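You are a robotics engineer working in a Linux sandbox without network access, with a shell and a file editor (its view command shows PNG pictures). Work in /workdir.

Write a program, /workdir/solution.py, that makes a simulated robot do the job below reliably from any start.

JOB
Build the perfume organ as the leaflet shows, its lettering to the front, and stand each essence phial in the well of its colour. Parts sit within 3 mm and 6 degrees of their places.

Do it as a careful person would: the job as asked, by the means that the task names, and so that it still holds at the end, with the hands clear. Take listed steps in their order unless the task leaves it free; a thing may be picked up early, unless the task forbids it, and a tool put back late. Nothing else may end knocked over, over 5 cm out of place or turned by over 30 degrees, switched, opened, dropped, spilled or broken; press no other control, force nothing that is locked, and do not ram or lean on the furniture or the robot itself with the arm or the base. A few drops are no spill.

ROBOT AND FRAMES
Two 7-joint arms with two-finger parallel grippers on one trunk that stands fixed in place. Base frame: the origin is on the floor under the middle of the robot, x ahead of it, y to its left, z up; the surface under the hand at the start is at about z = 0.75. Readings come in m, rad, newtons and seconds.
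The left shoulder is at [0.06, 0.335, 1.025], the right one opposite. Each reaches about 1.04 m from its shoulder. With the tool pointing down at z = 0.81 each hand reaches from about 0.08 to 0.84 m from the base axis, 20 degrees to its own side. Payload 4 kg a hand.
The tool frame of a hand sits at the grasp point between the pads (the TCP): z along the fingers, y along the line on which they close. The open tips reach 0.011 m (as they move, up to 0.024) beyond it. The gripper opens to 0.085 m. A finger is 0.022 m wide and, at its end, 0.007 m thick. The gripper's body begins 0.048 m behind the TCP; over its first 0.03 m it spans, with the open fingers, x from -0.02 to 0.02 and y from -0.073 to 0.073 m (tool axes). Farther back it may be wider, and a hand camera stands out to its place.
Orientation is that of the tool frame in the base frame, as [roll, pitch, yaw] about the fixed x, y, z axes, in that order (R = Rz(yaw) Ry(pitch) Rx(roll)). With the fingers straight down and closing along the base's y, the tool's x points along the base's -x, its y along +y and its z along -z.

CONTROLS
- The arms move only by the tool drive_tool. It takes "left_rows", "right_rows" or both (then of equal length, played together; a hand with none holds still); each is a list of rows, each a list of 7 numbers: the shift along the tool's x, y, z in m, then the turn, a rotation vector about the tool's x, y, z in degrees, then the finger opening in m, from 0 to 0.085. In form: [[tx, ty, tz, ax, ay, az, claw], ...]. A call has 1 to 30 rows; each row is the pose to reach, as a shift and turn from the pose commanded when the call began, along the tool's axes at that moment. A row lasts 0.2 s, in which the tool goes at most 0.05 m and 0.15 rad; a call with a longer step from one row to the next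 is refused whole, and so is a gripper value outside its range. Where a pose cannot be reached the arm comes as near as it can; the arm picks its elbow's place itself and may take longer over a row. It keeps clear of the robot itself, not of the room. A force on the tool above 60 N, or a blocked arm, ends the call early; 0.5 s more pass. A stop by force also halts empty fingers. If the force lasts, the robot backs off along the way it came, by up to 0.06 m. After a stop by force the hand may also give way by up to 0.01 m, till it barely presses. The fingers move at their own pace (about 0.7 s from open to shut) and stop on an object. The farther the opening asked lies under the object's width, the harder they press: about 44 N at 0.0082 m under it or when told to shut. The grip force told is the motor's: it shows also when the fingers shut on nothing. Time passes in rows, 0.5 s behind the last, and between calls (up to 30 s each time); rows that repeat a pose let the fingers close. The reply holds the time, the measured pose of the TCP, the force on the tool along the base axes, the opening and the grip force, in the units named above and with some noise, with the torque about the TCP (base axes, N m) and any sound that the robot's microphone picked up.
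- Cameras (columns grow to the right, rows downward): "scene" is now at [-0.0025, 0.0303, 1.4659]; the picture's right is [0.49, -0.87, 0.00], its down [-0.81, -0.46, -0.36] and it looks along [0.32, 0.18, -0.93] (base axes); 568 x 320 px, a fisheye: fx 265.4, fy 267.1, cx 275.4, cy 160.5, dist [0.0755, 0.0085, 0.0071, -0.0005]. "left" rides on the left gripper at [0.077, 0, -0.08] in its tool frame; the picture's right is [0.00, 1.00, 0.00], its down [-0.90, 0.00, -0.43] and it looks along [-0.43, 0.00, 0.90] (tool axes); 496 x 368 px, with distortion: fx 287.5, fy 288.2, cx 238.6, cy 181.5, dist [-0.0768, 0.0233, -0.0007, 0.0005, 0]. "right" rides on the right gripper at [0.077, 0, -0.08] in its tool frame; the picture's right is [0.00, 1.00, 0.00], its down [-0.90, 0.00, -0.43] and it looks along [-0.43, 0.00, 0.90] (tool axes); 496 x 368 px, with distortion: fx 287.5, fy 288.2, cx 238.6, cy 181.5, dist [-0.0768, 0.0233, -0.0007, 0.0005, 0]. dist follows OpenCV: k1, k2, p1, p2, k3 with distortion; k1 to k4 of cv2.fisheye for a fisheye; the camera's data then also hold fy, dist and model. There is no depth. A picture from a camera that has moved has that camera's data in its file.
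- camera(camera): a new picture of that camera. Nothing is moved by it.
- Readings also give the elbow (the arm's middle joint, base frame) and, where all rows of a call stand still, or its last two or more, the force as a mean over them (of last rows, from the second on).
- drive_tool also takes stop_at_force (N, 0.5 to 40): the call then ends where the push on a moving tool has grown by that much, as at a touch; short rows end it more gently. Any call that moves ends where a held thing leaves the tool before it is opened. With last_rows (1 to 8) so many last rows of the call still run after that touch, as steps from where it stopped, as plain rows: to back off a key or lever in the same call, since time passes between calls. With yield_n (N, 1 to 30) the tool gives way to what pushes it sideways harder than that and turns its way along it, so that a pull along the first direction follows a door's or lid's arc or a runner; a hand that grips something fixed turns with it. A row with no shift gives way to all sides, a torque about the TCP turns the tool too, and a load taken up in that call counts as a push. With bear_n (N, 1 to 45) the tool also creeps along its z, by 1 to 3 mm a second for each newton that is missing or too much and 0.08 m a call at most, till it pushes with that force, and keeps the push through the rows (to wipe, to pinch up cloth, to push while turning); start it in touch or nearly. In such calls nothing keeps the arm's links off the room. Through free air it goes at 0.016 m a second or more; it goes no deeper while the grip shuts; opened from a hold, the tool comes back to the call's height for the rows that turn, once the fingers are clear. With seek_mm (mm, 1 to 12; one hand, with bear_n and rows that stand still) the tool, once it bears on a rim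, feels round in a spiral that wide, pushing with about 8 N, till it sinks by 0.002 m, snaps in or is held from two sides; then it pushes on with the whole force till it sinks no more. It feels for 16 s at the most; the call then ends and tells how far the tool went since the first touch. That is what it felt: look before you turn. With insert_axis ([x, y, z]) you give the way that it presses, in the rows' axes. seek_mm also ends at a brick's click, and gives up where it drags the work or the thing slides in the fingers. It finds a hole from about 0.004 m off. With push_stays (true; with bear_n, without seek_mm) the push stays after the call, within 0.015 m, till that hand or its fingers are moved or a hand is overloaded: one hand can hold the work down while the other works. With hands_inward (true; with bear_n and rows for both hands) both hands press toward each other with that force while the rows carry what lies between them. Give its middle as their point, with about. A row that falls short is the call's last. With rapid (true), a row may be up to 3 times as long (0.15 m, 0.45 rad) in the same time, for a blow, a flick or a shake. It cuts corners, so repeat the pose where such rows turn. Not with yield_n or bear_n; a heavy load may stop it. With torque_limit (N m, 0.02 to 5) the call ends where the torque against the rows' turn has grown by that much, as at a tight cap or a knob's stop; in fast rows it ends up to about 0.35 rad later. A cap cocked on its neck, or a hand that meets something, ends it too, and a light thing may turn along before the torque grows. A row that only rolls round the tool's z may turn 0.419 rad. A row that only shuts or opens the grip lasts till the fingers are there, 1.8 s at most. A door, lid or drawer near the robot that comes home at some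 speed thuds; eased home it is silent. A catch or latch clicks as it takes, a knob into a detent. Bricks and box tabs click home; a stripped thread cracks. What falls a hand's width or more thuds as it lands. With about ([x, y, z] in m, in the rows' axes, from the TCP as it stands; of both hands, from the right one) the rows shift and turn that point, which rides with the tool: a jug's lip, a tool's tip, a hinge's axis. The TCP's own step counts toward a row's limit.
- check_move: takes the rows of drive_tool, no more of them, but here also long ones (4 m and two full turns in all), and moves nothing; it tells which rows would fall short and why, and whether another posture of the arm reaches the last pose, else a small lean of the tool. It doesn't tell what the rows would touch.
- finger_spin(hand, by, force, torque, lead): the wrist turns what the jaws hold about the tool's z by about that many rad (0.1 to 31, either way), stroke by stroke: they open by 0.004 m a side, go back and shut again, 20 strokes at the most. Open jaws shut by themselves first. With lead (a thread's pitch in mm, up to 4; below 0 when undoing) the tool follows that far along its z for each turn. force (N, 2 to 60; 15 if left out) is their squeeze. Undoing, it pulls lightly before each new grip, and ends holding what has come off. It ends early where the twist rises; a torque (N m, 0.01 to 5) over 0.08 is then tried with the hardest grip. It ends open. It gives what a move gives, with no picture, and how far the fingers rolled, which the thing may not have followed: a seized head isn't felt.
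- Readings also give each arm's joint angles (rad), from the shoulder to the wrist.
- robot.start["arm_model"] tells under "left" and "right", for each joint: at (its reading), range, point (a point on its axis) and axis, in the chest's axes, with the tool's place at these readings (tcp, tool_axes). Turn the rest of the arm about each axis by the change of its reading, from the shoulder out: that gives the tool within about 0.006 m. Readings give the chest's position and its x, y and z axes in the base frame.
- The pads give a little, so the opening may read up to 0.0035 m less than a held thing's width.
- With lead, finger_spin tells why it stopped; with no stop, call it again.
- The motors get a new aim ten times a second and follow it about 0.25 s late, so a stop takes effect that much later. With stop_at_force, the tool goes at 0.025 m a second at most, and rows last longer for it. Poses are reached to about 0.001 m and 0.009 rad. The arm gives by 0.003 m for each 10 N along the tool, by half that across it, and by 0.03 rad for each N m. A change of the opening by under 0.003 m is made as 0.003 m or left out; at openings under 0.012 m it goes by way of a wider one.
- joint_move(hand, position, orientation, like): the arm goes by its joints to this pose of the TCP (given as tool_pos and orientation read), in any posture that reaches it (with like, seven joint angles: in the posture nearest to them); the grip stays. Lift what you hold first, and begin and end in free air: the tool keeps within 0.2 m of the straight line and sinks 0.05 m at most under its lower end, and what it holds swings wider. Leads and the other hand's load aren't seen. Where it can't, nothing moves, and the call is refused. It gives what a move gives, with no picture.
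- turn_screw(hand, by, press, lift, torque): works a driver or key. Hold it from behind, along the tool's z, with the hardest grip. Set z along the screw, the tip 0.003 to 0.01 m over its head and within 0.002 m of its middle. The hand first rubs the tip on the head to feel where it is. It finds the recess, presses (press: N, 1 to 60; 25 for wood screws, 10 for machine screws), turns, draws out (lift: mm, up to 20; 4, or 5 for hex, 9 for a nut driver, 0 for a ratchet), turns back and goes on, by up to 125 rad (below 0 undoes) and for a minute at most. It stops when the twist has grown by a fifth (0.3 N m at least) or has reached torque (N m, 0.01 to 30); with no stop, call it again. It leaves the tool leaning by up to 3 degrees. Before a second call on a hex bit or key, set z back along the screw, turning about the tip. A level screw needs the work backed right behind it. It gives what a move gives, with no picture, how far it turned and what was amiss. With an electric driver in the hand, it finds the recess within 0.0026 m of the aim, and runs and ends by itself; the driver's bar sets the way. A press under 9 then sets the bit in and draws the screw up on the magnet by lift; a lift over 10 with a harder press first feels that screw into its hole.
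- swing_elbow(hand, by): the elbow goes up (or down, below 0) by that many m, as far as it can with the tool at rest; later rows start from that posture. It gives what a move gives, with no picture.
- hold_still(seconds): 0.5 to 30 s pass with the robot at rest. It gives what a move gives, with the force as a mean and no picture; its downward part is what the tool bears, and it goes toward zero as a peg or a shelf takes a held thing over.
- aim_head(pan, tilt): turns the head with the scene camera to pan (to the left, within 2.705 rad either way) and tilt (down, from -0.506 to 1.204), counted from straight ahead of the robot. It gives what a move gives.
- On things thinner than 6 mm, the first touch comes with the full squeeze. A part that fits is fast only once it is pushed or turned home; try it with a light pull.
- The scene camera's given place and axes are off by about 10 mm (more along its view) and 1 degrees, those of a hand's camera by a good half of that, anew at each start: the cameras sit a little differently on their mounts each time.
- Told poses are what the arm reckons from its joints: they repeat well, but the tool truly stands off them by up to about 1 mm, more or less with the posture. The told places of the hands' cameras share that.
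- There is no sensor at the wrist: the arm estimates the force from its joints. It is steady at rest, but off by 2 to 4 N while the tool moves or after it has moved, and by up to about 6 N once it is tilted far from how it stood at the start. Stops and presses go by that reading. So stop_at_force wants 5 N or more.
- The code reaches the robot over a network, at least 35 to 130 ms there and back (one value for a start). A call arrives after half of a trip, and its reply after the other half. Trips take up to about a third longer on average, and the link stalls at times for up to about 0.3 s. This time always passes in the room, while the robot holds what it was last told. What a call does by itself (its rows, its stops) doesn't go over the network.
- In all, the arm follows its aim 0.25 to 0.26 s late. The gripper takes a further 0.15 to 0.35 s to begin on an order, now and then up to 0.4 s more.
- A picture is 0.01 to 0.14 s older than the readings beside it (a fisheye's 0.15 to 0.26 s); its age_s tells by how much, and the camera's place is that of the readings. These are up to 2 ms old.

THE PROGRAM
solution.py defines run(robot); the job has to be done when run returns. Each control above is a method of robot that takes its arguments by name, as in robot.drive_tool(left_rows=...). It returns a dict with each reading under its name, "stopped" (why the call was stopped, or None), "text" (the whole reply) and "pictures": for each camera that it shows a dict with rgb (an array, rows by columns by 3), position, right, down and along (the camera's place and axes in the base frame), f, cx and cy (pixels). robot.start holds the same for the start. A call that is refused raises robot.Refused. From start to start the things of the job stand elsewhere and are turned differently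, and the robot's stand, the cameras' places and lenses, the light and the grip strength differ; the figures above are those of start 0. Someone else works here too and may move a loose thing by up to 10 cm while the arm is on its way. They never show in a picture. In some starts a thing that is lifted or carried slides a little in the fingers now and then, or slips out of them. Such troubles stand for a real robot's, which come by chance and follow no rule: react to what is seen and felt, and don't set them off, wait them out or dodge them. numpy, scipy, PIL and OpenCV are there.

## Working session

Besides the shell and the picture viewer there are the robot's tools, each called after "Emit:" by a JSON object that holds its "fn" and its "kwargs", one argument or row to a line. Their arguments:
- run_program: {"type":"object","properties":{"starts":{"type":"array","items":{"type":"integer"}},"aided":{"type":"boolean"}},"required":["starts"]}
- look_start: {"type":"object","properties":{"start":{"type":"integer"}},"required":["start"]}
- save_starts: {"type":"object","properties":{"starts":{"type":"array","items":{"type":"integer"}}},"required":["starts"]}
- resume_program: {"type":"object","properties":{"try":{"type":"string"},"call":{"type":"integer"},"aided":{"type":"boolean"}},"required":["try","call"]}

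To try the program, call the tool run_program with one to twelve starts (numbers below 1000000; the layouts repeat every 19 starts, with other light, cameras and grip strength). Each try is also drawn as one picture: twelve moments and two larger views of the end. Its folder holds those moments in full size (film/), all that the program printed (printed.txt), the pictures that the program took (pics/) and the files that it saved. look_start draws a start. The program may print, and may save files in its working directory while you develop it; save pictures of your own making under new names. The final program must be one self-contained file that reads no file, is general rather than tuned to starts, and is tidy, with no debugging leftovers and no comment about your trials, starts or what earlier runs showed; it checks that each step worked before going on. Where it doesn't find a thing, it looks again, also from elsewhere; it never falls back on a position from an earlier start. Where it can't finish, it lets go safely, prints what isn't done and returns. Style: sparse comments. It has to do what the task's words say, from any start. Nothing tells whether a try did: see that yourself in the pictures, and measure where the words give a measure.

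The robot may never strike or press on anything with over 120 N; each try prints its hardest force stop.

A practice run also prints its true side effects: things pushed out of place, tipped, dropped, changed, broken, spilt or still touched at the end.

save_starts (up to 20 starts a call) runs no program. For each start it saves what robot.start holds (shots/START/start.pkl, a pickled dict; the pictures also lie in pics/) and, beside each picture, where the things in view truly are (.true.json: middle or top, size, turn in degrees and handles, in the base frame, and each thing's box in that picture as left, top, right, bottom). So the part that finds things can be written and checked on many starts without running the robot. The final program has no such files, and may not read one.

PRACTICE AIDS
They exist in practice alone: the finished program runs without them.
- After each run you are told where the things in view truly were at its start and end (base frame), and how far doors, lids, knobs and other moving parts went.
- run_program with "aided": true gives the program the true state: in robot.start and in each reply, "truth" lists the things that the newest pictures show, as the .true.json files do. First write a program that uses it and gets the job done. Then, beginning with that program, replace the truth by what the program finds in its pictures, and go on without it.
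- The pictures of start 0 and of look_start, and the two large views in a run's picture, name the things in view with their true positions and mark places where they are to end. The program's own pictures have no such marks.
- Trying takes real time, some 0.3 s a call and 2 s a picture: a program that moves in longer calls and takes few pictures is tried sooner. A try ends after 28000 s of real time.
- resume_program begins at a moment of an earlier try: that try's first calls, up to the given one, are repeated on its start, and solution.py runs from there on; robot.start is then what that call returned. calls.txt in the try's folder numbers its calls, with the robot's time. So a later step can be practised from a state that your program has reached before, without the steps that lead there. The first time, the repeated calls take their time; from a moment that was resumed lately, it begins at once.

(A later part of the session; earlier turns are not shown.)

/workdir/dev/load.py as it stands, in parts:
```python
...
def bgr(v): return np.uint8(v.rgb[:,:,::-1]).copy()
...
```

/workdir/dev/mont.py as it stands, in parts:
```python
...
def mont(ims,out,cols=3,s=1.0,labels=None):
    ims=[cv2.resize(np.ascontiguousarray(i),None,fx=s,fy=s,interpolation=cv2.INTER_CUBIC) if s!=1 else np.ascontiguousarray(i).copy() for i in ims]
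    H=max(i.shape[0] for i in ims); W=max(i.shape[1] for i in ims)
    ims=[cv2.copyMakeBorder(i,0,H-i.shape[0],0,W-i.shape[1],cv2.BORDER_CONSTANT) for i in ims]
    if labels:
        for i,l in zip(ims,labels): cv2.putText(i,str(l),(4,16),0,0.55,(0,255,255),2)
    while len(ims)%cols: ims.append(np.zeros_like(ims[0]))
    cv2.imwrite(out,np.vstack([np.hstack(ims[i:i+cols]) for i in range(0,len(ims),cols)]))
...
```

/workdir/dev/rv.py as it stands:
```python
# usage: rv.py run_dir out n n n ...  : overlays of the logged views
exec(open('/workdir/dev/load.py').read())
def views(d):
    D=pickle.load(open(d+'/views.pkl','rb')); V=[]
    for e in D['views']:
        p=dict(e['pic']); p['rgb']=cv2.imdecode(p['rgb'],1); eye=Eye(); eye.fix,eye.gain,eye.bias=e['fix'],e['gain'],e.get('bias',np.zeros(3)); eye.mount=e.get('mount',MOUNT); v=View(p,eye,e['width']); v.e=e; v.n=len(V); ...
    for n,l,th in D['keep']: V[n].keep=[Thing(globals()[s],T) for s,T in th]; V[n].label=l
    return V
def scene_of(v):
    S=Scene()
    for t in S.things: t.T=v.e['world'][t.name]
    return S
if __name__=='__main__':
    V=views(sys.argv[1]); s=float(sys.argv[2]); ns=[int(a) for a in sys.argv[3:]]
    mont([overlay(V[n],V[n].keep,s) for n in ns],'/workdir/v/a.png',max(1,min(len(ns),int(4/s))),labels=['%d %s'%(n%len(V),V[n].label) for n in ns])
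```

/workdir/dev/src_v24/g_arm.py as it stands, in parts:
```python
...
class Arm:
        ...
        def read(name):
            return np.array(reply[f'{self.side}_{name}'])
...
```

Emit:
{"fn": "run_program", "kwargs": {
  "starts": [101,102,103,104,105,106,107,108,109,110,111,112],
  "aided": true
}}

```text
start 101: the program ran to its end; ended at 1324 s after 521 calls; force stops 0; side effects: none; picture: runs/045_start101/film.png
truly, at the start (base frame, m): organ base middle [0.467, 0.02, 0.77], turned -176.0 degrees; stepped cheek middle [0.576, -0.318, 0.845], turned -180.0 degrees; stepped cheek middle [0.628, -0.318, 0.845], turned -180.0 degrees; green tier middle [0.48, 0.325, 0.767], turned -95.0 degrees; brown essence phial middle [0.461, -0.372, 0.788], turned -69.0 degrees; black essence phial middle [0.392, -0.297, 0.788], turned -2.0 degrees; teal essence phial middle [0.519, -0.254, 0.788], turned -43.0 degrees; grey essence phial middle [0.461, -0.195, 0.788], turned -108.0 degrees; pink tier middle [0.555, 0.29, 0.767], turned -90.0 degrees; red essence phial middle [0.403, -0.195, 0.788], turned -160.0 degrees; purple essence phial middle [0.519, -0.372, 0.788], turned -17.0 degrees; pink essence phial middle [0.461, -0.254, 0.788], turned -95.0 degrees; blue essence phial middle [0.406, -0.39, 0.788], turned 65.0 degrees; cream tier middle [0.403, 0.29, 0.767], turned -90.0 degrees; yellow essence phial middle [0.519, -0.313, 0.788], turned -30.0 degrees; green essence phial middle [0.461, -0.313, 0.788], turned -82.0 degrees
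truly, at the end (base frame, m): organ base middle [0.467, 0.02, 0.77], turned -176.0 degrees; stepped cheek middle [0.357, -0.009, 0.859], turned -176.0 degrees; stepped cheek middle [0.58, 0.007, 0.859], turned -176.0 degrees; green tier middle [0.464, 0.056, 0.801], turned -176.0 degrees; brown essence phial middle [0.461, -0.372, 0.788], turned -69.0 degrees; black essence phial middle [0.392, -0.297, 0.788], turned -2.0 degrees; teal essence phial middle [0.519, -0.254, 0.788], turned -43.0 degrees; grey essence phial middle [0.461, -0.195, 0.788], turned -108.0 degrees; pink tier middle [0.467, 0.008, 0.833], turned -176.0 degrees; red essence phial middle [0.403, -0.195, 0.788], turned -160.0 degrees; purple essence phial middle [0.519, -0.372, 0.788], turned -17.0 degrees; pink essence phial middle [0.461, -0.254, 0.788], turned -95.0 degrees; blue essence phial middle [0.406, -0.39, 0.788], turned 65.0 degrees; cream tier middle [0.471, -0.04, 0.865], turned -176.0 degrees; yellow essence phial middle [0.519, -0.313, 0.788], turned -30.0 degrees; green essence phial middle [0.461, -0.313, 0.788], turned -82.0 degrees
the pink tier slipped out of the fingers
the crest slipped out of the fingers
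no grip for the crest
Not in place: crest, yellow phial, green phial, white phial, orange phial, red phial, purple phial, pink phial, blue phial, brown phial, black phial, teal phial, grey phial, strip pot
calls 521 sim 1323.6 pics 187 real 3291

start 102: the program ran to its end; ended at 1595 s after 588 calls; force stops 0; side effects: none; picture: runs/045_start102/film.png
truly, at the start (base frame, m): organ base middle [0.488, 0.1, 0.77], turned -90.0 degrees; stepped cheek middle [0.576, -0.218, 0.845], turned -180.0 degrees; stepped cheek middle [0.628, -0.218, 0.845], turned -180.0 degrees; green tier middle [0.479, 0.39, 0.767], turned -90.0 degrees; brown essence phial middle [0.456, -0.288, 0.788], turned 96.0 degrees; black essence phial middle [0.403, -0.213, 0.788], turned -134.0 degrees; teal essence phial middle [0.519, -0.154, 0.788], turned -43.0 degrees; grey essence phial middle [0.461, -0.095, 0.788], turned -108.0 degrees; pink tier middle [0.555, 0.39, 0.767], turned -90.0 degrees; red essence phial middle [0.403, -0.095, 0.788], turned -160.0 degrees; purple essence phial middle [0.519, -0.272, 0.788], turned -17.0 degrees; pink essence phial middle [0.458, -0.17, 0.788], turned 177.0 degrees; blue essence phial middle [0.403, -0.272, 0.788], turned -121.0 degrees; cream tier middle [0.37, 0.399, 0.767], turned -99.0 degrees; yellow essence phial middle [0.519, -0.213, 0.788], turned -30.0 degrees; green essence phial middle [0.461, -0.213, 0.788], turned -82.0 degrees
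truly, at the end (base frame, m): organ base middle [0.488, 0.1, 0.77], turned -90.0 degrees; stepped cheek middle [0.509, -0.012, 0.859], turned -90.0 degrees; stepped cheek middle [0.509, 0.212, 0.859], turned -90.0 degrees; green tier middle [0.451, 0.1, 0.801], turned -90.0 degrees; brown essence phial middle [0.456, -0.288, 0.788], turned 96.0 degrees; black essence phial middle [0.403, -0.213, 0.788], turned -134.0 degrees; teal essence phial middle [0.519, -0.154, 0.788], turned -43.0 degrees; grey essence phial middle [0.461, -0.095, 0.788], turned -108.0 degrees; pink tier middle [0.443, 0.147, 0.818], turned -52.0 degrees; red essence phial middle [0.403, -0.095, 0.788], turned -160.0 degrees; purple essence phial middle [0.519, -0.272, 0.788], turned -17.0 degrees; pink essence phial middle [0.458, -0.17, 0.788], turned 177.0 degrees; blue essence phial middle [0.403, -0.272, 0.788], turned -121.0 degrees; cream tier middle [0.547, 0.1, 0.865], turned -90.0 degrees; yellow essence phial middle [0.519, -0.213, 0.788], turned -30.0 degrees; green essence phial middle [0.461, -0.213, 0.788], turned -82.0 degrees
the left cheek slipped out of the fingers
the pink tier slipped out of the fingers
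the crest slipped out of the fingers
the crest is not in the fingers
the crest is not where it was
the crest is not where it was
the crest is not where it was
the crest is not where it was
Not in place: pink tier, crest, yellow phial, green phial, white phial, orange phial, red phial, purple phial, pink phial, blue phial, brown phial, black phial, teal phial, grey phial, strip pot
calls 588 sim 1595.3 pics 218 real 5008

start 103: the program ran to its end; ended at 1180 s after 455 calls; force stops 0; side effects: none; picture: runs/045_start103/film.png
truly, at the start (base frame, m): organ base middle [0.488, 0.1, 0.77], turned -90.0 degrees; stepped cheek middle [0.576, -0.218, 0.845], turned -180.0 degrees; stepped cheek middle [0.628, -0.218, 0.845], turned -180.0 degrees; green tier middle [0.494, 0.395, 0.767], turned -90.0 degrees; brown essence phial middle [0.464, -0.289, 0.788], turned -139.0 degrees; black essence phial middle [0.403, -0.213, 0.788], turned -134.0 degrees; teal essence phial middle [0.519, -0.154, 0.788], turned -43.0 degrees; grey essence phial middle [0.461, -0.095, 0.788], turned -108.0 degrees; pink tier middle [0.555, 0.39, 0.767], turned -90.0 degrees; red essence phial middle [0.403, -0.095, 0.788], turned -160.0 degrees; purple essence phial middle [0.519, -0.272, 0.788], turned -17.0 degrees; pink essence phial middle [0.461, -0.154, 0.788], turned -95.0 degrees; blue essence phial middle [0.403, -0.272, 0.788], turned -121.0 degrees; cream tier middle [0.403, 0.39, 0.767], turned -90.0 degrees; yellow essence phial middle [0.519, -0.213, 0.788], turned -30.0 degrees; green essence phial middle [0.461, -0.213, 0.788], turned -82.0 degrees
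truly, at the end (base frame, m): organ base middle [0.488, 0.1, 0.77], turned -90.0 degrees; stepped cheek middle [0.508, -0.013, 0.859], turned -90.0 degrees; stepped cheek middle [0.509, 0.212, 0.859], turned -90.0 degrees; green tier middle [0.452, 0.1, 0.802], turned -90.0 degrees; brown essence phial middle [0.464, -0.289, 0.788], turned -139.0 degrees; black essence phial middle [0.403, -0.213, 0.788], turned -134.0 degrees; teal essence phial middle [0.519, -0.154, 0.788], turned -43.0 degrees; grey essence phial middle [0.461, -0.095, 0.788], turned -108.0 degrees; pink tier middle [0.5, 0.1, 0.834], turned -90.0 degrees; red essence phial middle [0.403, -0.095, 0.788], turned -160.0 degrees; purple essence phial middle [0.519, -0.272, 0.788], turned -17.0 degrees; pink essence phial middle [0.461, -0.154, 0.788], turned -95.0 degrees; blue essence phial middle [0.403, -0.272, 0.788], turned -121.0 degrees; cream tier middle [0.547, 0.099, 0.866], turned -90.0 degrees; yellow essence phial middle [0.519, -0.213, 0.788], turned -30.0 degrees; green essence phial middle [0.461, -0.213, 0.788], turned -82.0 degrees
the pink tier slipped out of the fingers
the crest slipped out of the fingers
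the left arm stopped: stopped in row 6 (left hand): the held thing left the tool; the commanded pose is now the measured one
Not in place: crest, yellow phial, green phial, white phial, orange phial, red phial, purple phial, pink phial, blue phial, brown phial, black phial, teal phial, grey phial, strip pot
calls 455 sim 1179.5 pics 163 real 3263

start 104: the program ran to its end; ended at 1865 s after 653 calls; force stops 0; side effects: none; picture: runs/045_start104/film.png
truly, at the start (base frame, m): organ base middle [0.442, 0.0, 0.77], turned -90.0 degrees; stepped cheek middle [0.531, -0.318, 0.845], turned -180.0 degrees; stepped cheek middle [0.583, -0.318, 0.845], turned -180.0 degrees; green tier middle [0.433, 0.29, 0.767], turned -90.0 degrees; brown essence phial middle [0.416, -0.372, 0.788], turned -69.0 degrees; black essence phial middle [0.358, -0.313, 0.788], turned -134.0 degrees; teal essence phial middle [0.474, -0.254, 0.788], turned -43.0 degrees; grey essence phial middle [0.416, -0.195, 0.788], turned -108.0 degrees; pink tier middle [0.509, 0.29, 0.767], turned -90.0 degrees; red essence phial middle [0.358, -0.195, 0.788], turned -160.0 degrees; purple essence phial middle [0.474, -0.372, 0.788], turned -17.0 degrees; pink essence phial middle [0.416, -0.254, 0.788], turned -95.0 degrees; blue essence phial middle [0.342, -0.36, 0.788], turned -167.0 degrees; cream tier middle [0.347, 0.308, 0.767], turned -90.0 degrees; yellow essence phial middle [0.474, -0.313, 0.788], turned -30.0 degrees; green essence phial middle [0.416, -0.313, 0.788], turned -82.0 degrees
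truly, at the end (base frame, m): organ base middle [0.442, 0.0, 0.77], turned -90.0 degrees; stepped cheek middle [0.463, 0.112, 0.859], turned -90.0 degrees; stepped cheek middle [0.464, -0.112, 0.859], turned -90.0 degrees; green tier middle [0.407, -0.001, 0.801], turned -90.0 degrees; brown essence phial middle [0.416, -0.372, 0.788], turned -69.0 degrees; black essence phial middle [0.358, -0.313, 0.788], turned -134.0 degrees; teal essence phial middle [0.474, -0.254, 0.788], turned -43.0 degrees; grey essence phial middle [0.416, -0.195, 0.788], turned -108.0 degrees; pink tier middle [0.455, -0.001, 0.833], turned -90.0 degrees; red essence phial middle [0.358, -0.195, 0.788], turned -160.0 degrees; purple essence phial middle [0.474, -0.372, 0.788], turned -17.0 degrees; pink essence phial middle [0.416, -0.254, 0.788], turned -95.0 degrees; blue essence phial middle [0.342, -0.36, 0.788], turned -167.0 degrees; cream tier middle [0.337, 0.183, 0.778], turned -106.0 degrees; yellow essence phial middle [0.474, -0.313, 0.788], turned -30.0 degrees; green essence phial middle [0.416, -0.313, 0.788], turned -82.0 degrees
the cream tier slipped out of the fingers
the crest slipped out of the fingers
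the crest is not where it was
no grip for the crest
the crest is not where it was
no grip for the crest
no grip for the crest
Not in place: cream tier, crest, yellow phial, green phial, white phial, orange phial, red phial, purple phial, pink phial, blue phial, brown phial, black phial, teal phial, grey phial, strip pot
calls 653 sim 1864.5 pics 238 real 5523

start 105: the program ran to its end; ended at 1915 s after 739 calls; force stops 0; side effects: none; picture: runs/045_start105/film.png
truly, at the start (base frame, m): organ base middle [0.488, 0.15, 0.77], turned -90.0 degrees; stepped cheek middle [0.576, -0.168, 0.845], turned -180.0 degrees; stepped cheek middle [0.628, -0.168, 0.845], turned -180.0 degrees; green tier middle [0.479, 0.44, 0.767], turned -90.0 degrees; brown essence phial middle [0.461, -0.222, 0.788], turned -69.0 degrees; black essence phial middle [0.403, -0.163, 0.788], turned -134.0 degrees; teal essence phial middle [0.519, -0.104, 0.788], turned -43.0 degrees; grey essence phial middle [0.461, -0.045, 0.788], turned -108.0 degrees; pink tier middle [0.555, 0.44, 0.767], turned -90.0 degrees; red essence phial middle [0.384, -0.047, 0.788], turned -61.0 degrees; purple essence phial middle [0.519, -0.222, 0.788], turned -17.0 degrees; pink essence phial middle [0.461, -0.104, 0.788], turned -95.0 degrees; blue essence phial middle [0.403, -0.222, 0.788], turned -121.0 degrees; cream tier middle [0.328, 0.212, 0.758], turned 88.0 degrees; yellow essence phial middle [0.519, -0.163, 0.788], turned -30.0 degrees; green essence phial middle [0.461, -0.163, 0.788], turned -82.0 degrees
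truly, at the end (base frame, m): organ base middle [0.488, 0.15, 0.77], turned -90.0 degrees; stepped cheek middle [0.51, 0.038, 0.859], turned -90.0 degrees; stepped cheek middle [0.51, 0.263, 0.859], turned -90.0 degrees; green tier middle [0.316, 0.264, 0.775], turned -72.0 degrees; brown essence phial middle [0.461, -0.222, 0.788], turned -69.0 degrees; black essence phial middle [0.403, -0.163, 0.788], turned -134.0 degrees; teal essence phial middle [0.519, -0.104, 0.788], turned -43.0 degrees; grey essence phial middle [0.461, -0.045, 0.788], turned -108.0 degrees; pink tier middle [0.501, 0.15, 0.833], turned -90.0 degrees; red essence phial middle [0.384, -0.047, 0.788], turned -61.0 degrees; purple essence phial middle [0.519, -0.222, 0.788], turned -17.0 degrees; pink essence phial middle [0.461, -0.104, 0.788], turned -95.0 degrees; blue essence phial middle [0.403, -0.222, 0.788], turned -121.0 degrees; cream tier middle [0.327, 0.212, 0.758], turned 88.0 degrees; yellow essence phial middle [0.519, -0.163, 0.788], turned -30.0 degrees; green essence phial middle [0.461, -0.163, 0.788], turned -82.0 degrees
the left cheek slipped out of the fingers
the left cheek slipped out of the fingers
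the green tier slipped out of the fingers
the crest slipped out of the fingers
Not in place: green tier, cream tier, yellow phial, green phial, white phial, orange phial, red phial, purple phial, pink phial, blue phial, brown phial, black phial, teal phial, grey phial, strip pot
calls 739 sim 1915.3 pics 280 real 5766

start 106: the program ran to its end; ended at 685 s after 341 calls; force stops 0; side effects: none; picture: runs/045_start106/film.png
truly, at the start (base frame, m): organ base middle [0.408, 0.011, 0.77], turned 175.0 degrees; stepped cheek middle [0.526, -0.318, 0.845], turned -180.0 degrees; stepped cheek middle [0.578, -0.318, 0.845], turned -180.0 degrees; green tier middle [0.429, 0.29, 0.767], turned -90.0 degrees; brown essence phial middle [0.399, -0.389, 0.788], turned 4.0 degrees; black essence phial middle [0.335, -0.313, 0.788], turned -164.0 degrees; teal essence phial middle [0.469, -0.254, 0.788], turned -43.0 degrees; grey essence phial middle [0.411, -0.195, 0.788], turned -108.0 degrees; pink tier middle [0.505, 0.29, 0.767], turned -90.0 degrees; red essence phial middle [0.353, -0.195, 0.788], turned -160.0 degrees; purple essence phial middle [0.466, -0.383, 0.788], turned 88.0 degrees; pink essence phial middle [0.411, -0.254, 0.788], turned -95.0 degrees; blue essence phial middle [0.353, -0.372, 0.788], turned -121.0 degrees; cream tier middle [0.353, 0.29, 0.767], turned -90.0 degrees; yellow essence phial middle [0.463, -0.332, 0.788], turned -162.0 degrees; green essence phial middle [0.411, -0.313, 0.788], turned -82.0 degrees
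truly, at the end (base frame, m): organ base middle [0.408, 0.011, 0.77], turned 175.0 degrees; stepped cheek middle [0.518, -0.019, 0.859], turned 175.0 degrees; stepped cheek middle [0.295, 0.0, 0.859], turned 175.0 degrees; green tier middle [0.412, 0.047, 0.801], turned 175.0 degrees; brown essence phial middle [0.399, -0.389, 0.788], turned 4.0 degrees; black essence phial middle [0.335, -0.313, 0.788], turned -164.0 degrees; teal essence phial middle [0.469, -0.254, 0.788], turned -43.0 degrees; grey essence phial middle [0.411, -0.195, 0.788], turned -108.0 degrees; pink tier middle [0.408, -0.001, 0.833], turned 175.0 degrees; red essence phial middle [0.353, -0.195, 0.788], turned -160.0 degrees; purple essence phial middle [0.466, -0.383, 0.788], turned 88.0 degrees; pink essence phial middle [0.411, -0.254, 0.788], turned -95.0 degrees; blue essence phial middle [0.353, -0.372, 0.788], turned -121.0 degrees; cream tier middle [0.403, -0.049, 0.865], turned 175.0 degrees; yellow essence phial middle [0.463, -0.332, 0.788], turned -162.0 degrees; green essence phial middle [0.411, -0.313, 0.788], turned -82.0 degrees
the cream tier slipped out of the fingers
the fingers meet something at the cream tier
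the fingers meet something at the cream tier
the crest slipped out of the fingers
Not in place: yellow phial, green phial, white phial, orange phial, red phial, purple phial, pink phial, blue phial, brown phial, black phial, teal phial, grey phial, strip pot
calls 341 sim 685.2 pics 114 real 1114

start 107: the program ran to its end; ended at 965 s after 441 calls; force stops 0; side effects: none; picture: runs/045_start107/film.png
truly, at the start (base frame, m): organ base middle [0.383, 0.147, 0.77], turned -91.0 degrees; stepped cheek middle [0.464, -0.172, 0.845], turned 179.0 degrees; stepped cheek middle [0.516, -0.174, 0.845], turned 179.0 degrees; green tier middle [0.381, 0.438, 0.767], turned -91.0 degrees; brown essence phial middle [0.347, -0.224, 0.788], turned -70.0 degrees; black essence phial middle [0.275, -0.165, 0.788], turned -89.0 degrees; teal essence phial middle [0.408, -0.107, 0.788], turned -44.0 degrees; grey essence phial middle [0.352, -0.047, 0.788], turned -109.0 degrees; pink tier middle [0.457, 0.436, 0.767], turned -91.0 degrees; red essence phial middle [0.294, -0.046, 0.788], turned -161.0 degrees; purple essence phial middle [0.405, -0.225, 0.788], turned -18.0 degrees; pink essence phial middle [0.346, -0.117, 0.788], turned -137.0 degrees; blue essence phial middle [0.289, -0.222, 0.788], turned -122.0 degrees; cream tier middle [0.305, 0.439, 0.767], turned -91.0 degrees; yellow essence phial middle [0.407, -0.166, 0.788], turned -31.0 degrees; green essence phial middle [0.349, -0.165, 0.788], turned -83.0 degrees
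truly, at the end (base frame, m): organ base middle [0.383, 0.147, 0.77], turned -91.0 degrees; stepped cheek middle [0.401, 0.034, 0.859], turned -91.0 degrees; stepped cheek middle [0.406, 0.259, 0.859], turned -91.0 degrees; green tier middle [0.346, 0.148, 0.802], turned -91.0 degrees; brown essence phial middle [0.347, -0.224, 0.788], turned -70.0 degrees; black essence phial middle [0.275, -0.165, 0.788], turned -89.0 degrees; teal essence phial middle [0.408, -0.107, 0.788], turned -44.0 degrees; grey essence phial middle [0.352, -0.047, 0.788], turned -109.0 degrees; pink tier middle [0.394, 0.147, 0.834], turned -91.0 degrees; red essence phial middle [0.294, -0.046, 0.788], turned -161.0 degrees; purple essence phial middle [0.405, -0.225, 0.788], turned -18.0 degrees; pink essence phial middle [0.346, -0.117, 0.788], turned -137.0 degrees; blue essence phial middle [0.289, -0.222, 0.788], turned -122.0 degrees; cream tier middle [0.443, 0.146, 0.866], turned -91.0 degrees; yellow essence phial middle [0.407, -0.166, 0.788], turned -31.0 degrees; green essence phial middle [0.349, -0.165, 0.788], turned -83.0 degrees
the pink tier slipped out of the fingers
the pink tier slipped out of the fingers
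the pink tier slipped out of the fingers
the cream tier slipped out of the fingers
the crest slipped out of the fingers
no grip for the crest
no grip for the crest
no grip for the crest
no grip for the crest
no grip for the crest
Not in place: crest, yellow phial, green phial, white phial, orange phial, red phial, purple phial, pink phial, blue phial, brown phial, black phial, teal phial, grey phial, strip pot
calls 441 sim 965.4 pics 157 real 1869

start 108: the program ran to its end; ended at 711 s after 325 calls; force stops 0; side effects: none; picture: runs/045_start108/film.png
truly, at the start (base frame, m): organ base middle [0.488, 0.0, 0.77], turned -90.0 degrees; stepped cheek middle [0.576, -0.318, 0.845], turned -180.0 degrees; stepped cheek middle [0.628, -0.318, 0.845], turned -180.0 degrees; green tier middle [0.493, 0.349, 0.767], turned -88.0 degrees; brown essence phial middle [0.461, -0.372, 0.788], turned -69.0 degrees; black essence phial middle [0.403, -0.313, 0.788], turned -134.0 degrees; teal essence phial middle [0.519, -0.254, 0.788], turned -43.0 degrees; grey essence phial middle [0.461, -0.195, 0.788], turned -108.0 degrees; pink tier middle [0.555, 0.29, 0.767], turned -90.0 degrees; red essence phial middle [0.403, -0.195, 0.788], turned -160.0 degrees; purple essence phial middle [0.519, -0.372, 0.788], turned -17.0 degrees; pink essence phial middle [0.461, -0.254, 0.788], turned -95.0 degrees; blue essence phial middle [0.384, -0.371, 0.788], turned 77.0 degrees; cream tier middle [0.406, 0.305, 0.767], turned -92.0 degrees; yellow essence phial middle [0.519, -0.313, 0.788], turned -30.0 degrees; green essence phial middle [0.461, -0.313, 0.788], turned -82.0 degrees
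truly, at the end (base frame, m): organ base middle [0.488, 0.0, 0.77], turned -90.0 degrees; stepped cheek middle [0.508, 0.112, 0.859], turned -90.0 degrees; stepped cheek middle [0.51, -0.112, 0.859], turned -90.0 degrees; green tier middle [0.452, 0.0, 0.801], turned -90.0 degrees; brown essence phial middle [0.461, -0.372, 0.788], turned -69.0 degrees; black essence phial middle [0.403, -0.313, 0.788], turned -134.0 degrees; teal essence phial middle [0.519, -0.254, 0.788], turned -43.0 degrees; grey essence phial middle [0.461, -0.195, 0.788], turned -108.0 degrees; pink tier middle [0.5, 0.001, 0.833], turned -89.0 degrees; red essence phial middle [0.403, -0.195, 0.788], turned -160.0 degrees; purple essence phial middle [0.519, -0.372, 0.788], turned -17.0 degrees; pink essence phial middle [0.461, -0.254, 0.788], turned -95.0 degrees; blue essence phial middle [0.384, -0.371, 0.788], turned 77.0 degrees; cream tier middle [0.547, 0.001, 0.865], turned -90.0 degrees; yellow essence phial middle [0.519, -0.313, 0.788], turned -30.0 degrees; green essence phial middle [0.461, -0.313, 0.788], turned -82.0 degrees
the pink tier slipped out of the fingers
the crest slipped out of the fingers
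no grip for the crest
no grip for the crest
no grip for the crest
no grip for the crest
no grip for the crest
Not in place: crest, yellow phial, green phial, white phial, orange phial, red phial, purple phial, pink phial, blue phial, brown phial, black phial, teal phial, grey phial, strip pot
calls 325 sim 710.7 pics 105 real 1101

start 109: the program ran to its end; ended at 1311 s after 506 calls; force stops 0; side effects: none; picture: runs/045_start109/film.png
truly, at the start (base frame, m): organ base middle [0.538, 0.15, 0.77], turned -90.0 degrees; stepped cheek middle [0.626, -0.168, 0.845], turned -180.0 degrees; stepped cheek middle [0.678, -0.168, 0.845], turned -180.0 degrees; green tier middle [0.529, 0.44, 0.767], turned -90.0 degrees; brown essence phial middle [0.524, -0.235, 0.788], turned -79.0 degrees; black essence phial middle [0.453, -0.163, 0.788], turned -134.0 degrees; teal essence phial middle [0.56, -0.095, 0.788], turned -38.0 degrees; grey essence phial middle [0.511, -0.045, 0.788], turned -108.0 degrees; pink tier middle [0.607, 0.504, 0.767], turned -88.0 degrees; red essence phial middle [0.453, -0.045, 0.788], turned -160.0 degrees; purple essence phial middle [0.569, -0.222, 0.788], turned -17.0 degrees; pink essence phial middle [0.511, -0.104, 0.788], turned -95.0 degrees; blue essence phial middle [0.441, -0.218, 0.788], turned -64.0 degrees; cream tier middle [0.453, 0.44, 0.767], turned -90.0 degrees; yellow essence phial middle [0.569, -0.163, 0.788], turned -30.0 degrees; green essence phial middle [0.511, -0.163, 0.788], turned -82.0 degrees
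truly, at the end (base frame, m): organ base middle [0.538, 0.15, 0.77], turned -90.0 degrees; stepped cheek middle [0.559, 0.262, 0.859], turned -90.0 degrees; stepped cheek middle [0.559, 0.038, 0.859], turned -90.0 degrees; green tier middle [0.503, 0.15, 0.802], turned -90.0 degrees; brown essence phial middle [0.524, -0.235, 0.788], turned -79.0 degrees; black essence phial middle [0.453, -0.163, 0.788], turned -134.0 degrees; teal essence phial middle [0.56, -0.095, 0.788], turned -38.0 degrees; grey essence phial middle [0.511, -0.045, 0.788], turned -108.0 degrees; pink tier middle [0.551, 0.15, 0.834], turned -90.0 degrees; red essence phial middle [0.453, -0.045, 0.788], turned -160.0 degrees; purple essence phial middle [0.569, -0.222, 0.788], turned -17.0 degrees; pink essence phial middle [0.511, -0.104, 0.788], turned -95.0 degrees; blue essence phial middle [0.441, -0.218, 0.788], turned -64.0 degrees; cream tier middle [0.598, 0.15, 0.866], turned -90.0 degrees; yellow essence phial middle [0.569, -0.163, 0.788], turned -30.0 degrees; green essence phial middle [0.511, -0.163, 0.788], turned -82.0 degrees
the cream tier slipped out of the fingers
the crest slipped out of the fingers
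Not in place: crest, yellow phial, green phial, white phial, orange phial, red phial, purple phial, pink phial, blue phial, brown phial, black phial, teal phial, grey phial, strip pot
calls 506 sim 1311.3 pics 185 real 3532

start 110: the program ran to its end; ended at 731 s after 316 calls; force stops 0; side effects: none; picture: runs/045_start110/film.png
truly, at the start (base frame, m): organ base middle [0.538, 0.05, 0.77], turned -90.0 degrees; stepped cheek middle [0.626, -0.268, 0.845], turned -180.0 degrees; stepped cheek middle [0.678, -0.268, 0.845], turned -180.0 degrees; green tier middle [0.529, 0.34, 0.767], turned -90.0 degrees; brown essence phial middle [0.511, -0.322, 0.788], turned -69.0 degrees; black essence phial middle [0.453, -0.263, 0.788], turned -134.0 degrees; teal essence phial middle [0.569, -0.204, 0.788], turned -43.0 degrees; grey essence phial middle [0.511, -0.145, 0.788], turned -108.0 degrees; pink tier middle [0.605, 0.34, 0.767], turned -90.0 degrees; red essence phial middle [0.453, -0.145, 0.788], turned -160.0 degrees; purple essence phial middle [0.569, -0.322, 0.788], turned -17.0 degrees; pink essence phial middle [0.511, -0.204, 0.788], turned -95.0 degrees; blue essence phial middle [0.453, -0.322, 0.788], turned -121.0 degrees; cream tier middle [0.453, 0.34, 0.767], turned -90.0 degrees; yellow essence phial middle [0.569, -0.263, 0.788], turned -30.0 degrees; green essence phial middle [0.504, -0.277, 0.788], turned 171.0 degrees
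truly, at the end (base frame, m): organ base middle [0.538, 0.05, 0.77], turned -90.0 degrees; stepped cheek middle [0.559, 0.163, 0.859], turned -90.0 degrees; stepped cheek middle [0.559, -0.062, 0.859], turned -90.0 degrees; green tier middle [0.503, 0.05, 0.801], turned -90.0 degrees; brown essence phial middle [0.511, -0.322, 0.788], turned -69.0 degrees; black essence phial middle [0.453, -0.263, 0.788], turned -134.0 degrees; teal essence phial middle [0.569, -0.204, 0.788], turned -43.0 degrees; grey essence phial middle [0.511, -0.145, 0.788], turned -108.0 degrees; pink tier middle [0.55, 0.05, 0.833], turned -90.0 degrees; red essence phial middle [0.453, -0.145, 0.788], turned -160.0 degrees; purple essence phial middle [0.569, -0.322, 0.788], turned -17.0 degrees; pink essence phial middle [0.511, -0.204, 0.788], turned -95.0 degrees; blue essence phial middle [0.453, -0.322, 0.788], turned -121.0 degrees; cream tier middle [0.598, 0.05, 0.865], turned -90.0 degrees; yellow essence phial middle [0.569, -0.263, 0.788], turned -30.0 degrees; green essence phial middle [0.504, -0.277, 0.788], turned 171.0 degrees
the cream tier slipped out of the fingers
the crest slipped out of the fingers
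the crest is not where it was
no grip for the crest
no grip for the crest
no grip for the crest
no grip for the crest
Not in place: crest, yellow phial, green phial, white phial, orange phial, red phial, purple phial, pink phial, blue phial, brown phial, black phial, teal phial, grey phial, strip pot
calls 316 sim 730.7 pics 108 real 1293

start 111: the program ran to its end; ended at 942 s after 435 calls; force stops 0; side effects: none; picture: runs/045_start111/film.png
truly, at the start (base frame, m): organ base middle [0.388, 0.05, 0.77], turned -90.0 degrees; stepped cheek middle [0.476, -0.268, 0.845], turned -180.0 degrees; stepped cheek middle [0.528, -0.268, 0.845], turned -180.0 degrees; green tier middle [0.379, 0.34, 0.767], turned -90.0 degrees; brown essence phial middle [0.361, -0.322, 0.788], turned -69.0 degrees; black essence phial middle [0.303, -0.263, 0.788], turned -134.0 degrees; teal essence phial middle [0.419, -0.204, 0.788], turned -43.0 degrees; grey essence phial middle [0.361, -0.145, 0.788], turned -108.0 degrees; pink tier middle [0.455, 0.34, 0.767], turned -90.0 degrees; red essence phial middle [0.303, -0.145, 0.788], turned -160.0 degrees; purple essence phial middle [0.419, -0.322, 0.788], turned -17.0 degrees; pink essence phial middle [0.361, -0.217, 0.788], turned 102.0 degrees; blue essence phial middle [0.303, -0.322, 0.788], turned -121.0 degrees; cream tier middle [0.303, 0.34, 0.767], turned -90.0 degrees; yellow essence phial middle [0.419, -0.263, 0.788], turned -30.0 degrees; green essence phial middle [0.361, -0.263, 0.788], turned -82.0 degrees
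truly, at the end (base frame, m): organ base middle [0.388, 0.05, 0.77], turned -90.0 degrees; stepped cheek middle [0.41, -0.062, 0.859], turned -90.0 degrees; stepped cheek middle [0.409, 0.162, 0.859], turned -90.0 degrees; green tier middle [0.351, 0.05, 0.801], turned -90.0 degrees; brown essence phial middle [0.361, -0.322, 0.788], turned -69.0 degrees; black essence phial middle [0.303, -0.263, 0.788], turned -134.0 degrees; teal essence phial middle [0.419, -0.204, 0.788], turned -43.0 degrees; grey essence phial middle [0.361, -0.145, 0.788], turned -108.0 degrees; pink tier middle [0.4, 0.05, 0.833], turned -90.0 degrees; red essence phial middle [0.303, -0.145, 0.788], turned -160.0 degrees; purple essence phial middle [0.419, -0.322, 0.788], turned -17.0 degrees; pink essence phial middle [0.361, -0.217, 0.788], turned 102.0 degrees; blue essence phial middle [0.303, -0.322, 0.788], turned -121.0 degrees; cream tier middle [0.447, 0.05, 0.865], turned -90.0 degrees; yellow essence phial middle [0.419, -0.263, 0.788], turned -30.0 degrees; green essence phial middle [0.361, -0.263, 0.788], turned -82.0 degrees
the crest is not where it was
the pink tier slipped out of the fingers
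the fingers meet something at the pink tier
the fingers meet something at the pink tier
the fingers meet something at the pink tier
the crest slipped out of the fingers
the crest is not where it was
no grip for the crest
no grip for the crest
no grip for the crest
no grip for the crest
Not in place: crest, yellow phial, green phial, white phial, orange phial, red phial, purple phial, pink phial, blue phial, brown phial, black phial, teal phial, grey phial, strip pot
calls 435 sim 941.6 pics 150 real 1804

start 112: the program ran to its end; ended at 1256 s after 465 calls; force stops 0; side effects: none; picture: runs/045_start112/film.png
truly, at the start (base frame, m): organ base middle [0.387, 0.091, 0.77], turned -89.0 degrees; stepped cheek middle [0.461, -0.227, 0.845], turned -180.0 degrees; stepped cheek middle [0.513, -0.227, 0.845], turned -180.0 degrees; green tier middle [0.364, 0.381, 0.767], turned -90.0 degrees; brown essence phial middle [0.346, -0.281, 0.788], turned -69.0 degrees; black essence phial middle [0.288, -0.222, 0.788], turned -134.0 degrees; teal essence phial middle [0.404, -0.163, 0.788], turned -43.0 degrees; grey essence phial middle [0.346, -0.104, 0.788], turned -108.0 degrees; pink tier middle [0.44, 0.381, 0.767], turned -90.0 degrees; red essence phial middle [0.288, -0.104, 0.788], turned -160.0 degrees; purple essence phial middle [0.416, -0.275, 0.788], turned 137.0 degrees; pink essence phial middle [0.346, -0.163, 0.788], turned -95.0 degrees; blue essence phial middle [0.288, -0.281, 0.788], turned -121.0 degrees; cream tier middle [0.288, 0.381, 0.767], turned -90.0 degrees; yellow essence phial middle [0.404, -0.222, 0.788], turned -30.0 degrees; green essence phial middle [0.352, -0.212, 0.788], turned 34.0 degrees
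truly, at the end (base frame, m): organ base middle [0.387, 0.091, 0.77], turned -89.0 degrees; stepped cheek middle [0.406, 0.203, 0.859], turned -90.0 degrees; stepped cheek middle [0.409, -0.02, 0.859], turned -89.0 degrees; green tier middle [0.351, 0.091, 0.801], turned -89.0 degrees; brown essence phial middle [0.346, -0.281, 0.788], turned -69.0 degrees; black essence phial middle [0.288, -0.222, 0.788], turned -134.0 degrees; teal essence phial middle [0.404, -0.163, 0.788], turned -43.0 degrees; grey essence phial middle [0.346, -0.104, 0.788], turned -108.0 degrees; pink tier middle [0.399, 0.091, 0.833], turned -89.0 degrees; red essence phial middle [0.288, -0.104, 0.788], turned -160.0 degrees; purple essence phial middle [0.416, -0.275, 0.788], turned 137.0 degrees; pink essence phial middle [0.346, -0.163, 0.788], turned -95.0 degrees; blue essence phial middle [0.288, -0.281, 0.788], turned -121.0 degrees; cream tier middle [0.447, 0.092, 0.865], turned -89.0 degrees; yellow essence phial middle [0.404, -0.222, 0.788], turned -30.0 degrees; green essence phial middle [0.352, -0.212, 0.788], turned 34.0 degrees
the pink tier slipped out of the fingers
the crest slipped out of the fingers
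no grip for the crest
the crest is not where it was
the crest is not where it was
the crest is not where it was
the crest is not where it was
Not in place: crest, yellow phial, green phial, white phial, orange phial, red phial, purple phial, pink phial, blue phial, brown phial, black phial, teal phial, grey phial, strip pot
calls 465 sim 1256.3 pics 168 real 3278
```

```bash
cd /workdir; cat runs/0[34]*/printed.txt | grep -c "^calls"; cat runs/03*/printed.txt runs/04[0-4]*/printed.txt | grep "slipped" | sed 's/the [a-z]* phial/the phial/' | sort | uniq -c; ls runs/045_start101 runs/045_start101/film; grep -h "NOTE drop" runs/045*/log.txt | cut -c1-100; cat dev/mont.py
```

```text
82
      1 the crest slipped out of the fingers
      1 the green tier slipped out of the fingers
      5 the left cheek slipped out of the fingers
      6 the phial slipped out of the fingers
      5 the pink tier slipped out of the fingers
      1 the right cheek slipped out of the fingers
      2 the strip pot slipped out of the fingers
runs/045_start101:
calls.txt
film
film.png
log.txt
pics
printed.txt
solution.py
views.pkl

runs/045_start101/film:
00_0s.png
01_24s.png
02_74s.png
03_113s.png
04_211s.png
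05_261s.png
06_363s.png
07_451s.png
08_667s.png
09_883s.png
10_1207s.png
11_1324s.png
NOTE drop pink tier [ -1.2  13.7 127.2] call 148
NOTE drop crest [-29.8  36.9 215.2] call 221
NOTE drop pink tier [-36.1  18.9 229.2] call 215
NOTE drop crest [-36.   99.2 234.2] call 425
NOTE drop pink tier [ -1.1  12.  163.6] call 150
NOTE drop crest [-84.5  80.5 229.1] call 201
NOTE drop cream tier [-172.7  -26.8  229.7] call 171
NOTE drop crest [-72.3 103.4 229.7] call 413
NOTE drop green tier [-109.3  -25.6  131.6] call 235
NOTE drop crest [ -0.1  93.1 235.7] call 649
NOTE drop cream tier [ 27.2 -58.7 231.4] call 166
NOTE drop crest [-34.9   6.7 208.2] call 254
NOTE drop cream tier [-96.   10.8 230. ] call 254
NOTE drop crest [-36.2  97.3 231.8] call 326
NOTE drop pink tier [  0.9  11.2 195.6] call 152
NOTE drop crest [-144.5  113.   223.3] call 208
NOTE drop crest [-75.7  71.6 233.5] call 220
NOTE drop cream tier [ -0.5  61.5 161.6] call 169
NOTE drop crest [-36.1  97.2 235.8] call 197
NOTE drop pink tier [-36.5  18.2 230.1] call 156
NOTE drop crest [-71.3 103.  233.5] call 306
NOTE drop pink tier [  0.9  11.2 197.4] call 141
NOTE drop crest [-179.2  110.2  231.1] call 188
import cv2,pickle,numpy as np,sys,glob
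def mont(ims,out,cols=3,s=1.0,labels=None):
    ims=[cv2.resize(np.ascontiguousarray(i),None,fx=s,fy=s,interpolation=cv2.INTER_CUBIC) if s!=1 else np.ascontiguousarray(i).copy() for i in ims]
    H=max(i.shape[0] for i in ims); W=max(i.shape[1] for i in ims)
    ims=[cv2.copyMakeBorder(i,0,H-i.shape[0],0,W-i.shape[1],cv2.BORDER_CONSTANT) for i in ims]
    if labels:
        for i,l in zip(ims,labels): cv2.putText(i,str(l),(4,16),0,0.55,(0,255,255),2)
    while len(ims)%cols: ims.append(np.zeros_like(ims[0]))
    cv2.imwrite(out,np.vstack([np.hstack(ims[i:i+cols]) for i in range(0,len(ims),cols)]))
if __name__=='__main__':
    out,cols,s=sys.argv[1],int(sys.argv[2]),float(sys.argv[3]); fs=sys.argv[4:]
    ims=[pickle.load(open(f,'rb'))['rgb'][:,:,::-1] if f.endswith('pkl') else cv2.imread(f) for f in fs]
    mont(ims,out,cols,s,[f.split('/')[-1][:-4] for f in fs])
```

```bash
cd /workdir && python3 - <<'EOF'
import sys,glob,cv2; sys.path.insert(0,'dev')
from mont import mont
ds=[d for d in sorted(glob.glob('runs/045*')) if '106' not in d]
ims=[cv2.imread(sorted(glob.glob(d+'/film/*.png'))[-1]) for d in ds]; print(ims[0].shape, cv2.imread(ds[0]+'/film.png').shape)
EOF
```

```text
(400, 640, 3) (1000, 1280, 3)
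```

View /workdir/runs/045_start101/film.png

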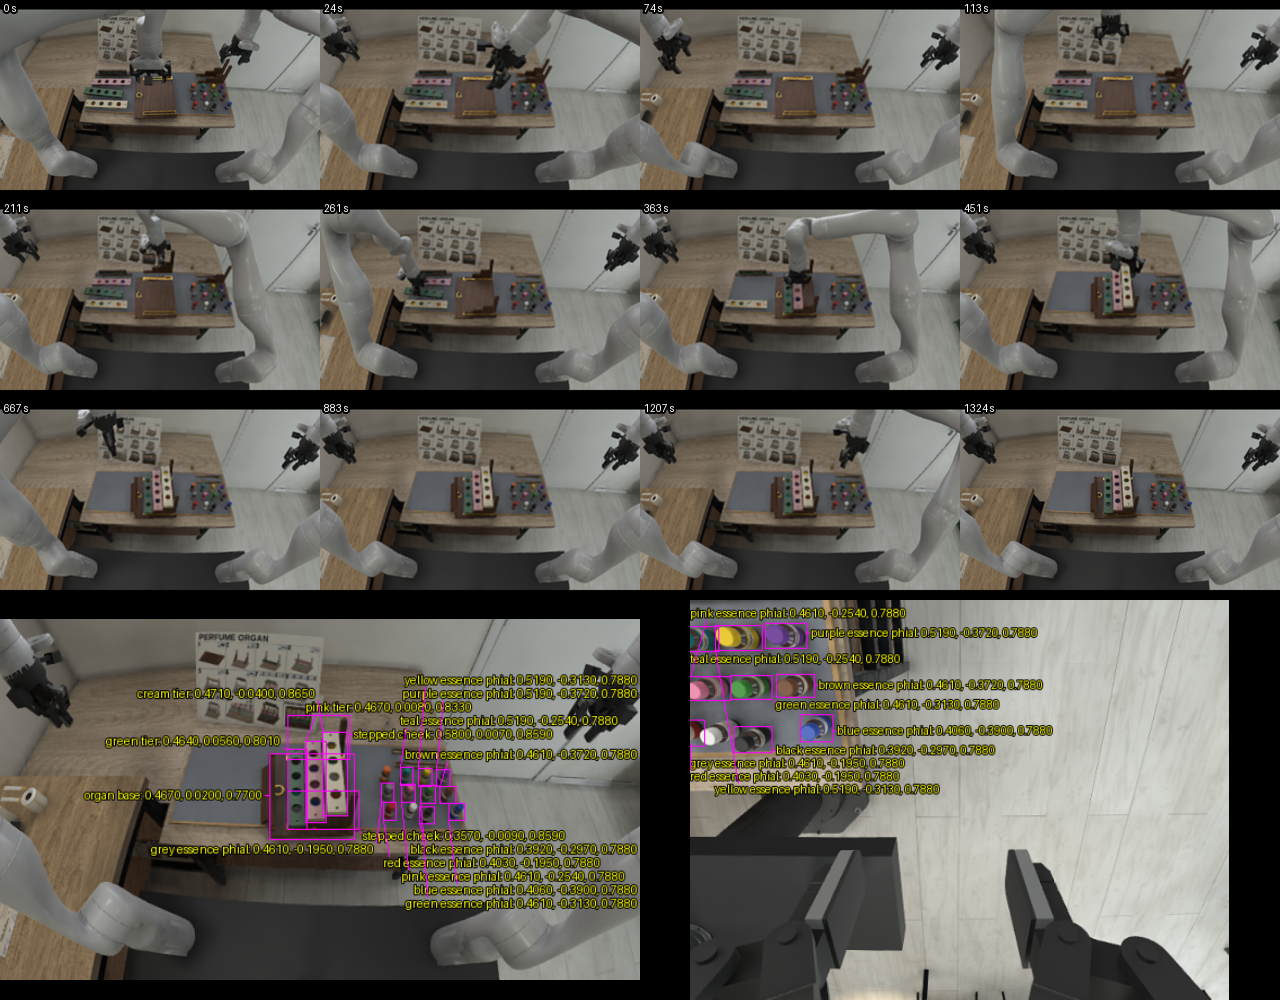

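```bash
cd /workdir && cat > dev/t_dr.py <<'EOF'
exec(open('/workdir/dev/rv.py').read().split("if __name__")[0])
import re
what=sys.argv[1]; ims=[];lab=[]
for k in sys.argv[2:]:
    d=glob.glob('/workdir/runs/'+k)[0]; L=open(d+'/log.txt').read().split('\n')
    c=[int(l.split()[-1]) for l in L if 'NOTE drop' in l and what in l][0]
    V=views(d); vs=[v for v in V if v.e['call']>c][:6]
    print(k,[v.n for v in vs])
    for v in vs[1::2]: ims.append(bgr(v)); lab.append('%s %d'%(k[-3:],v.n))
mont(ims,'/workdir/v/a.png',3,labels=lab)
EOF
python3 dev/t_dr.py crest 045_start101 045_start103 045_start107 045_start108
```

```text
045_start101 [75, 76, 77, 78, 79, 80]
045_start103 [68, 69, 70, 71, 72, 73]
045_start107 [115, 116, 117, 118, 119, 120]
045_start108 [68, 69, 70, 71, 72, 73]
```

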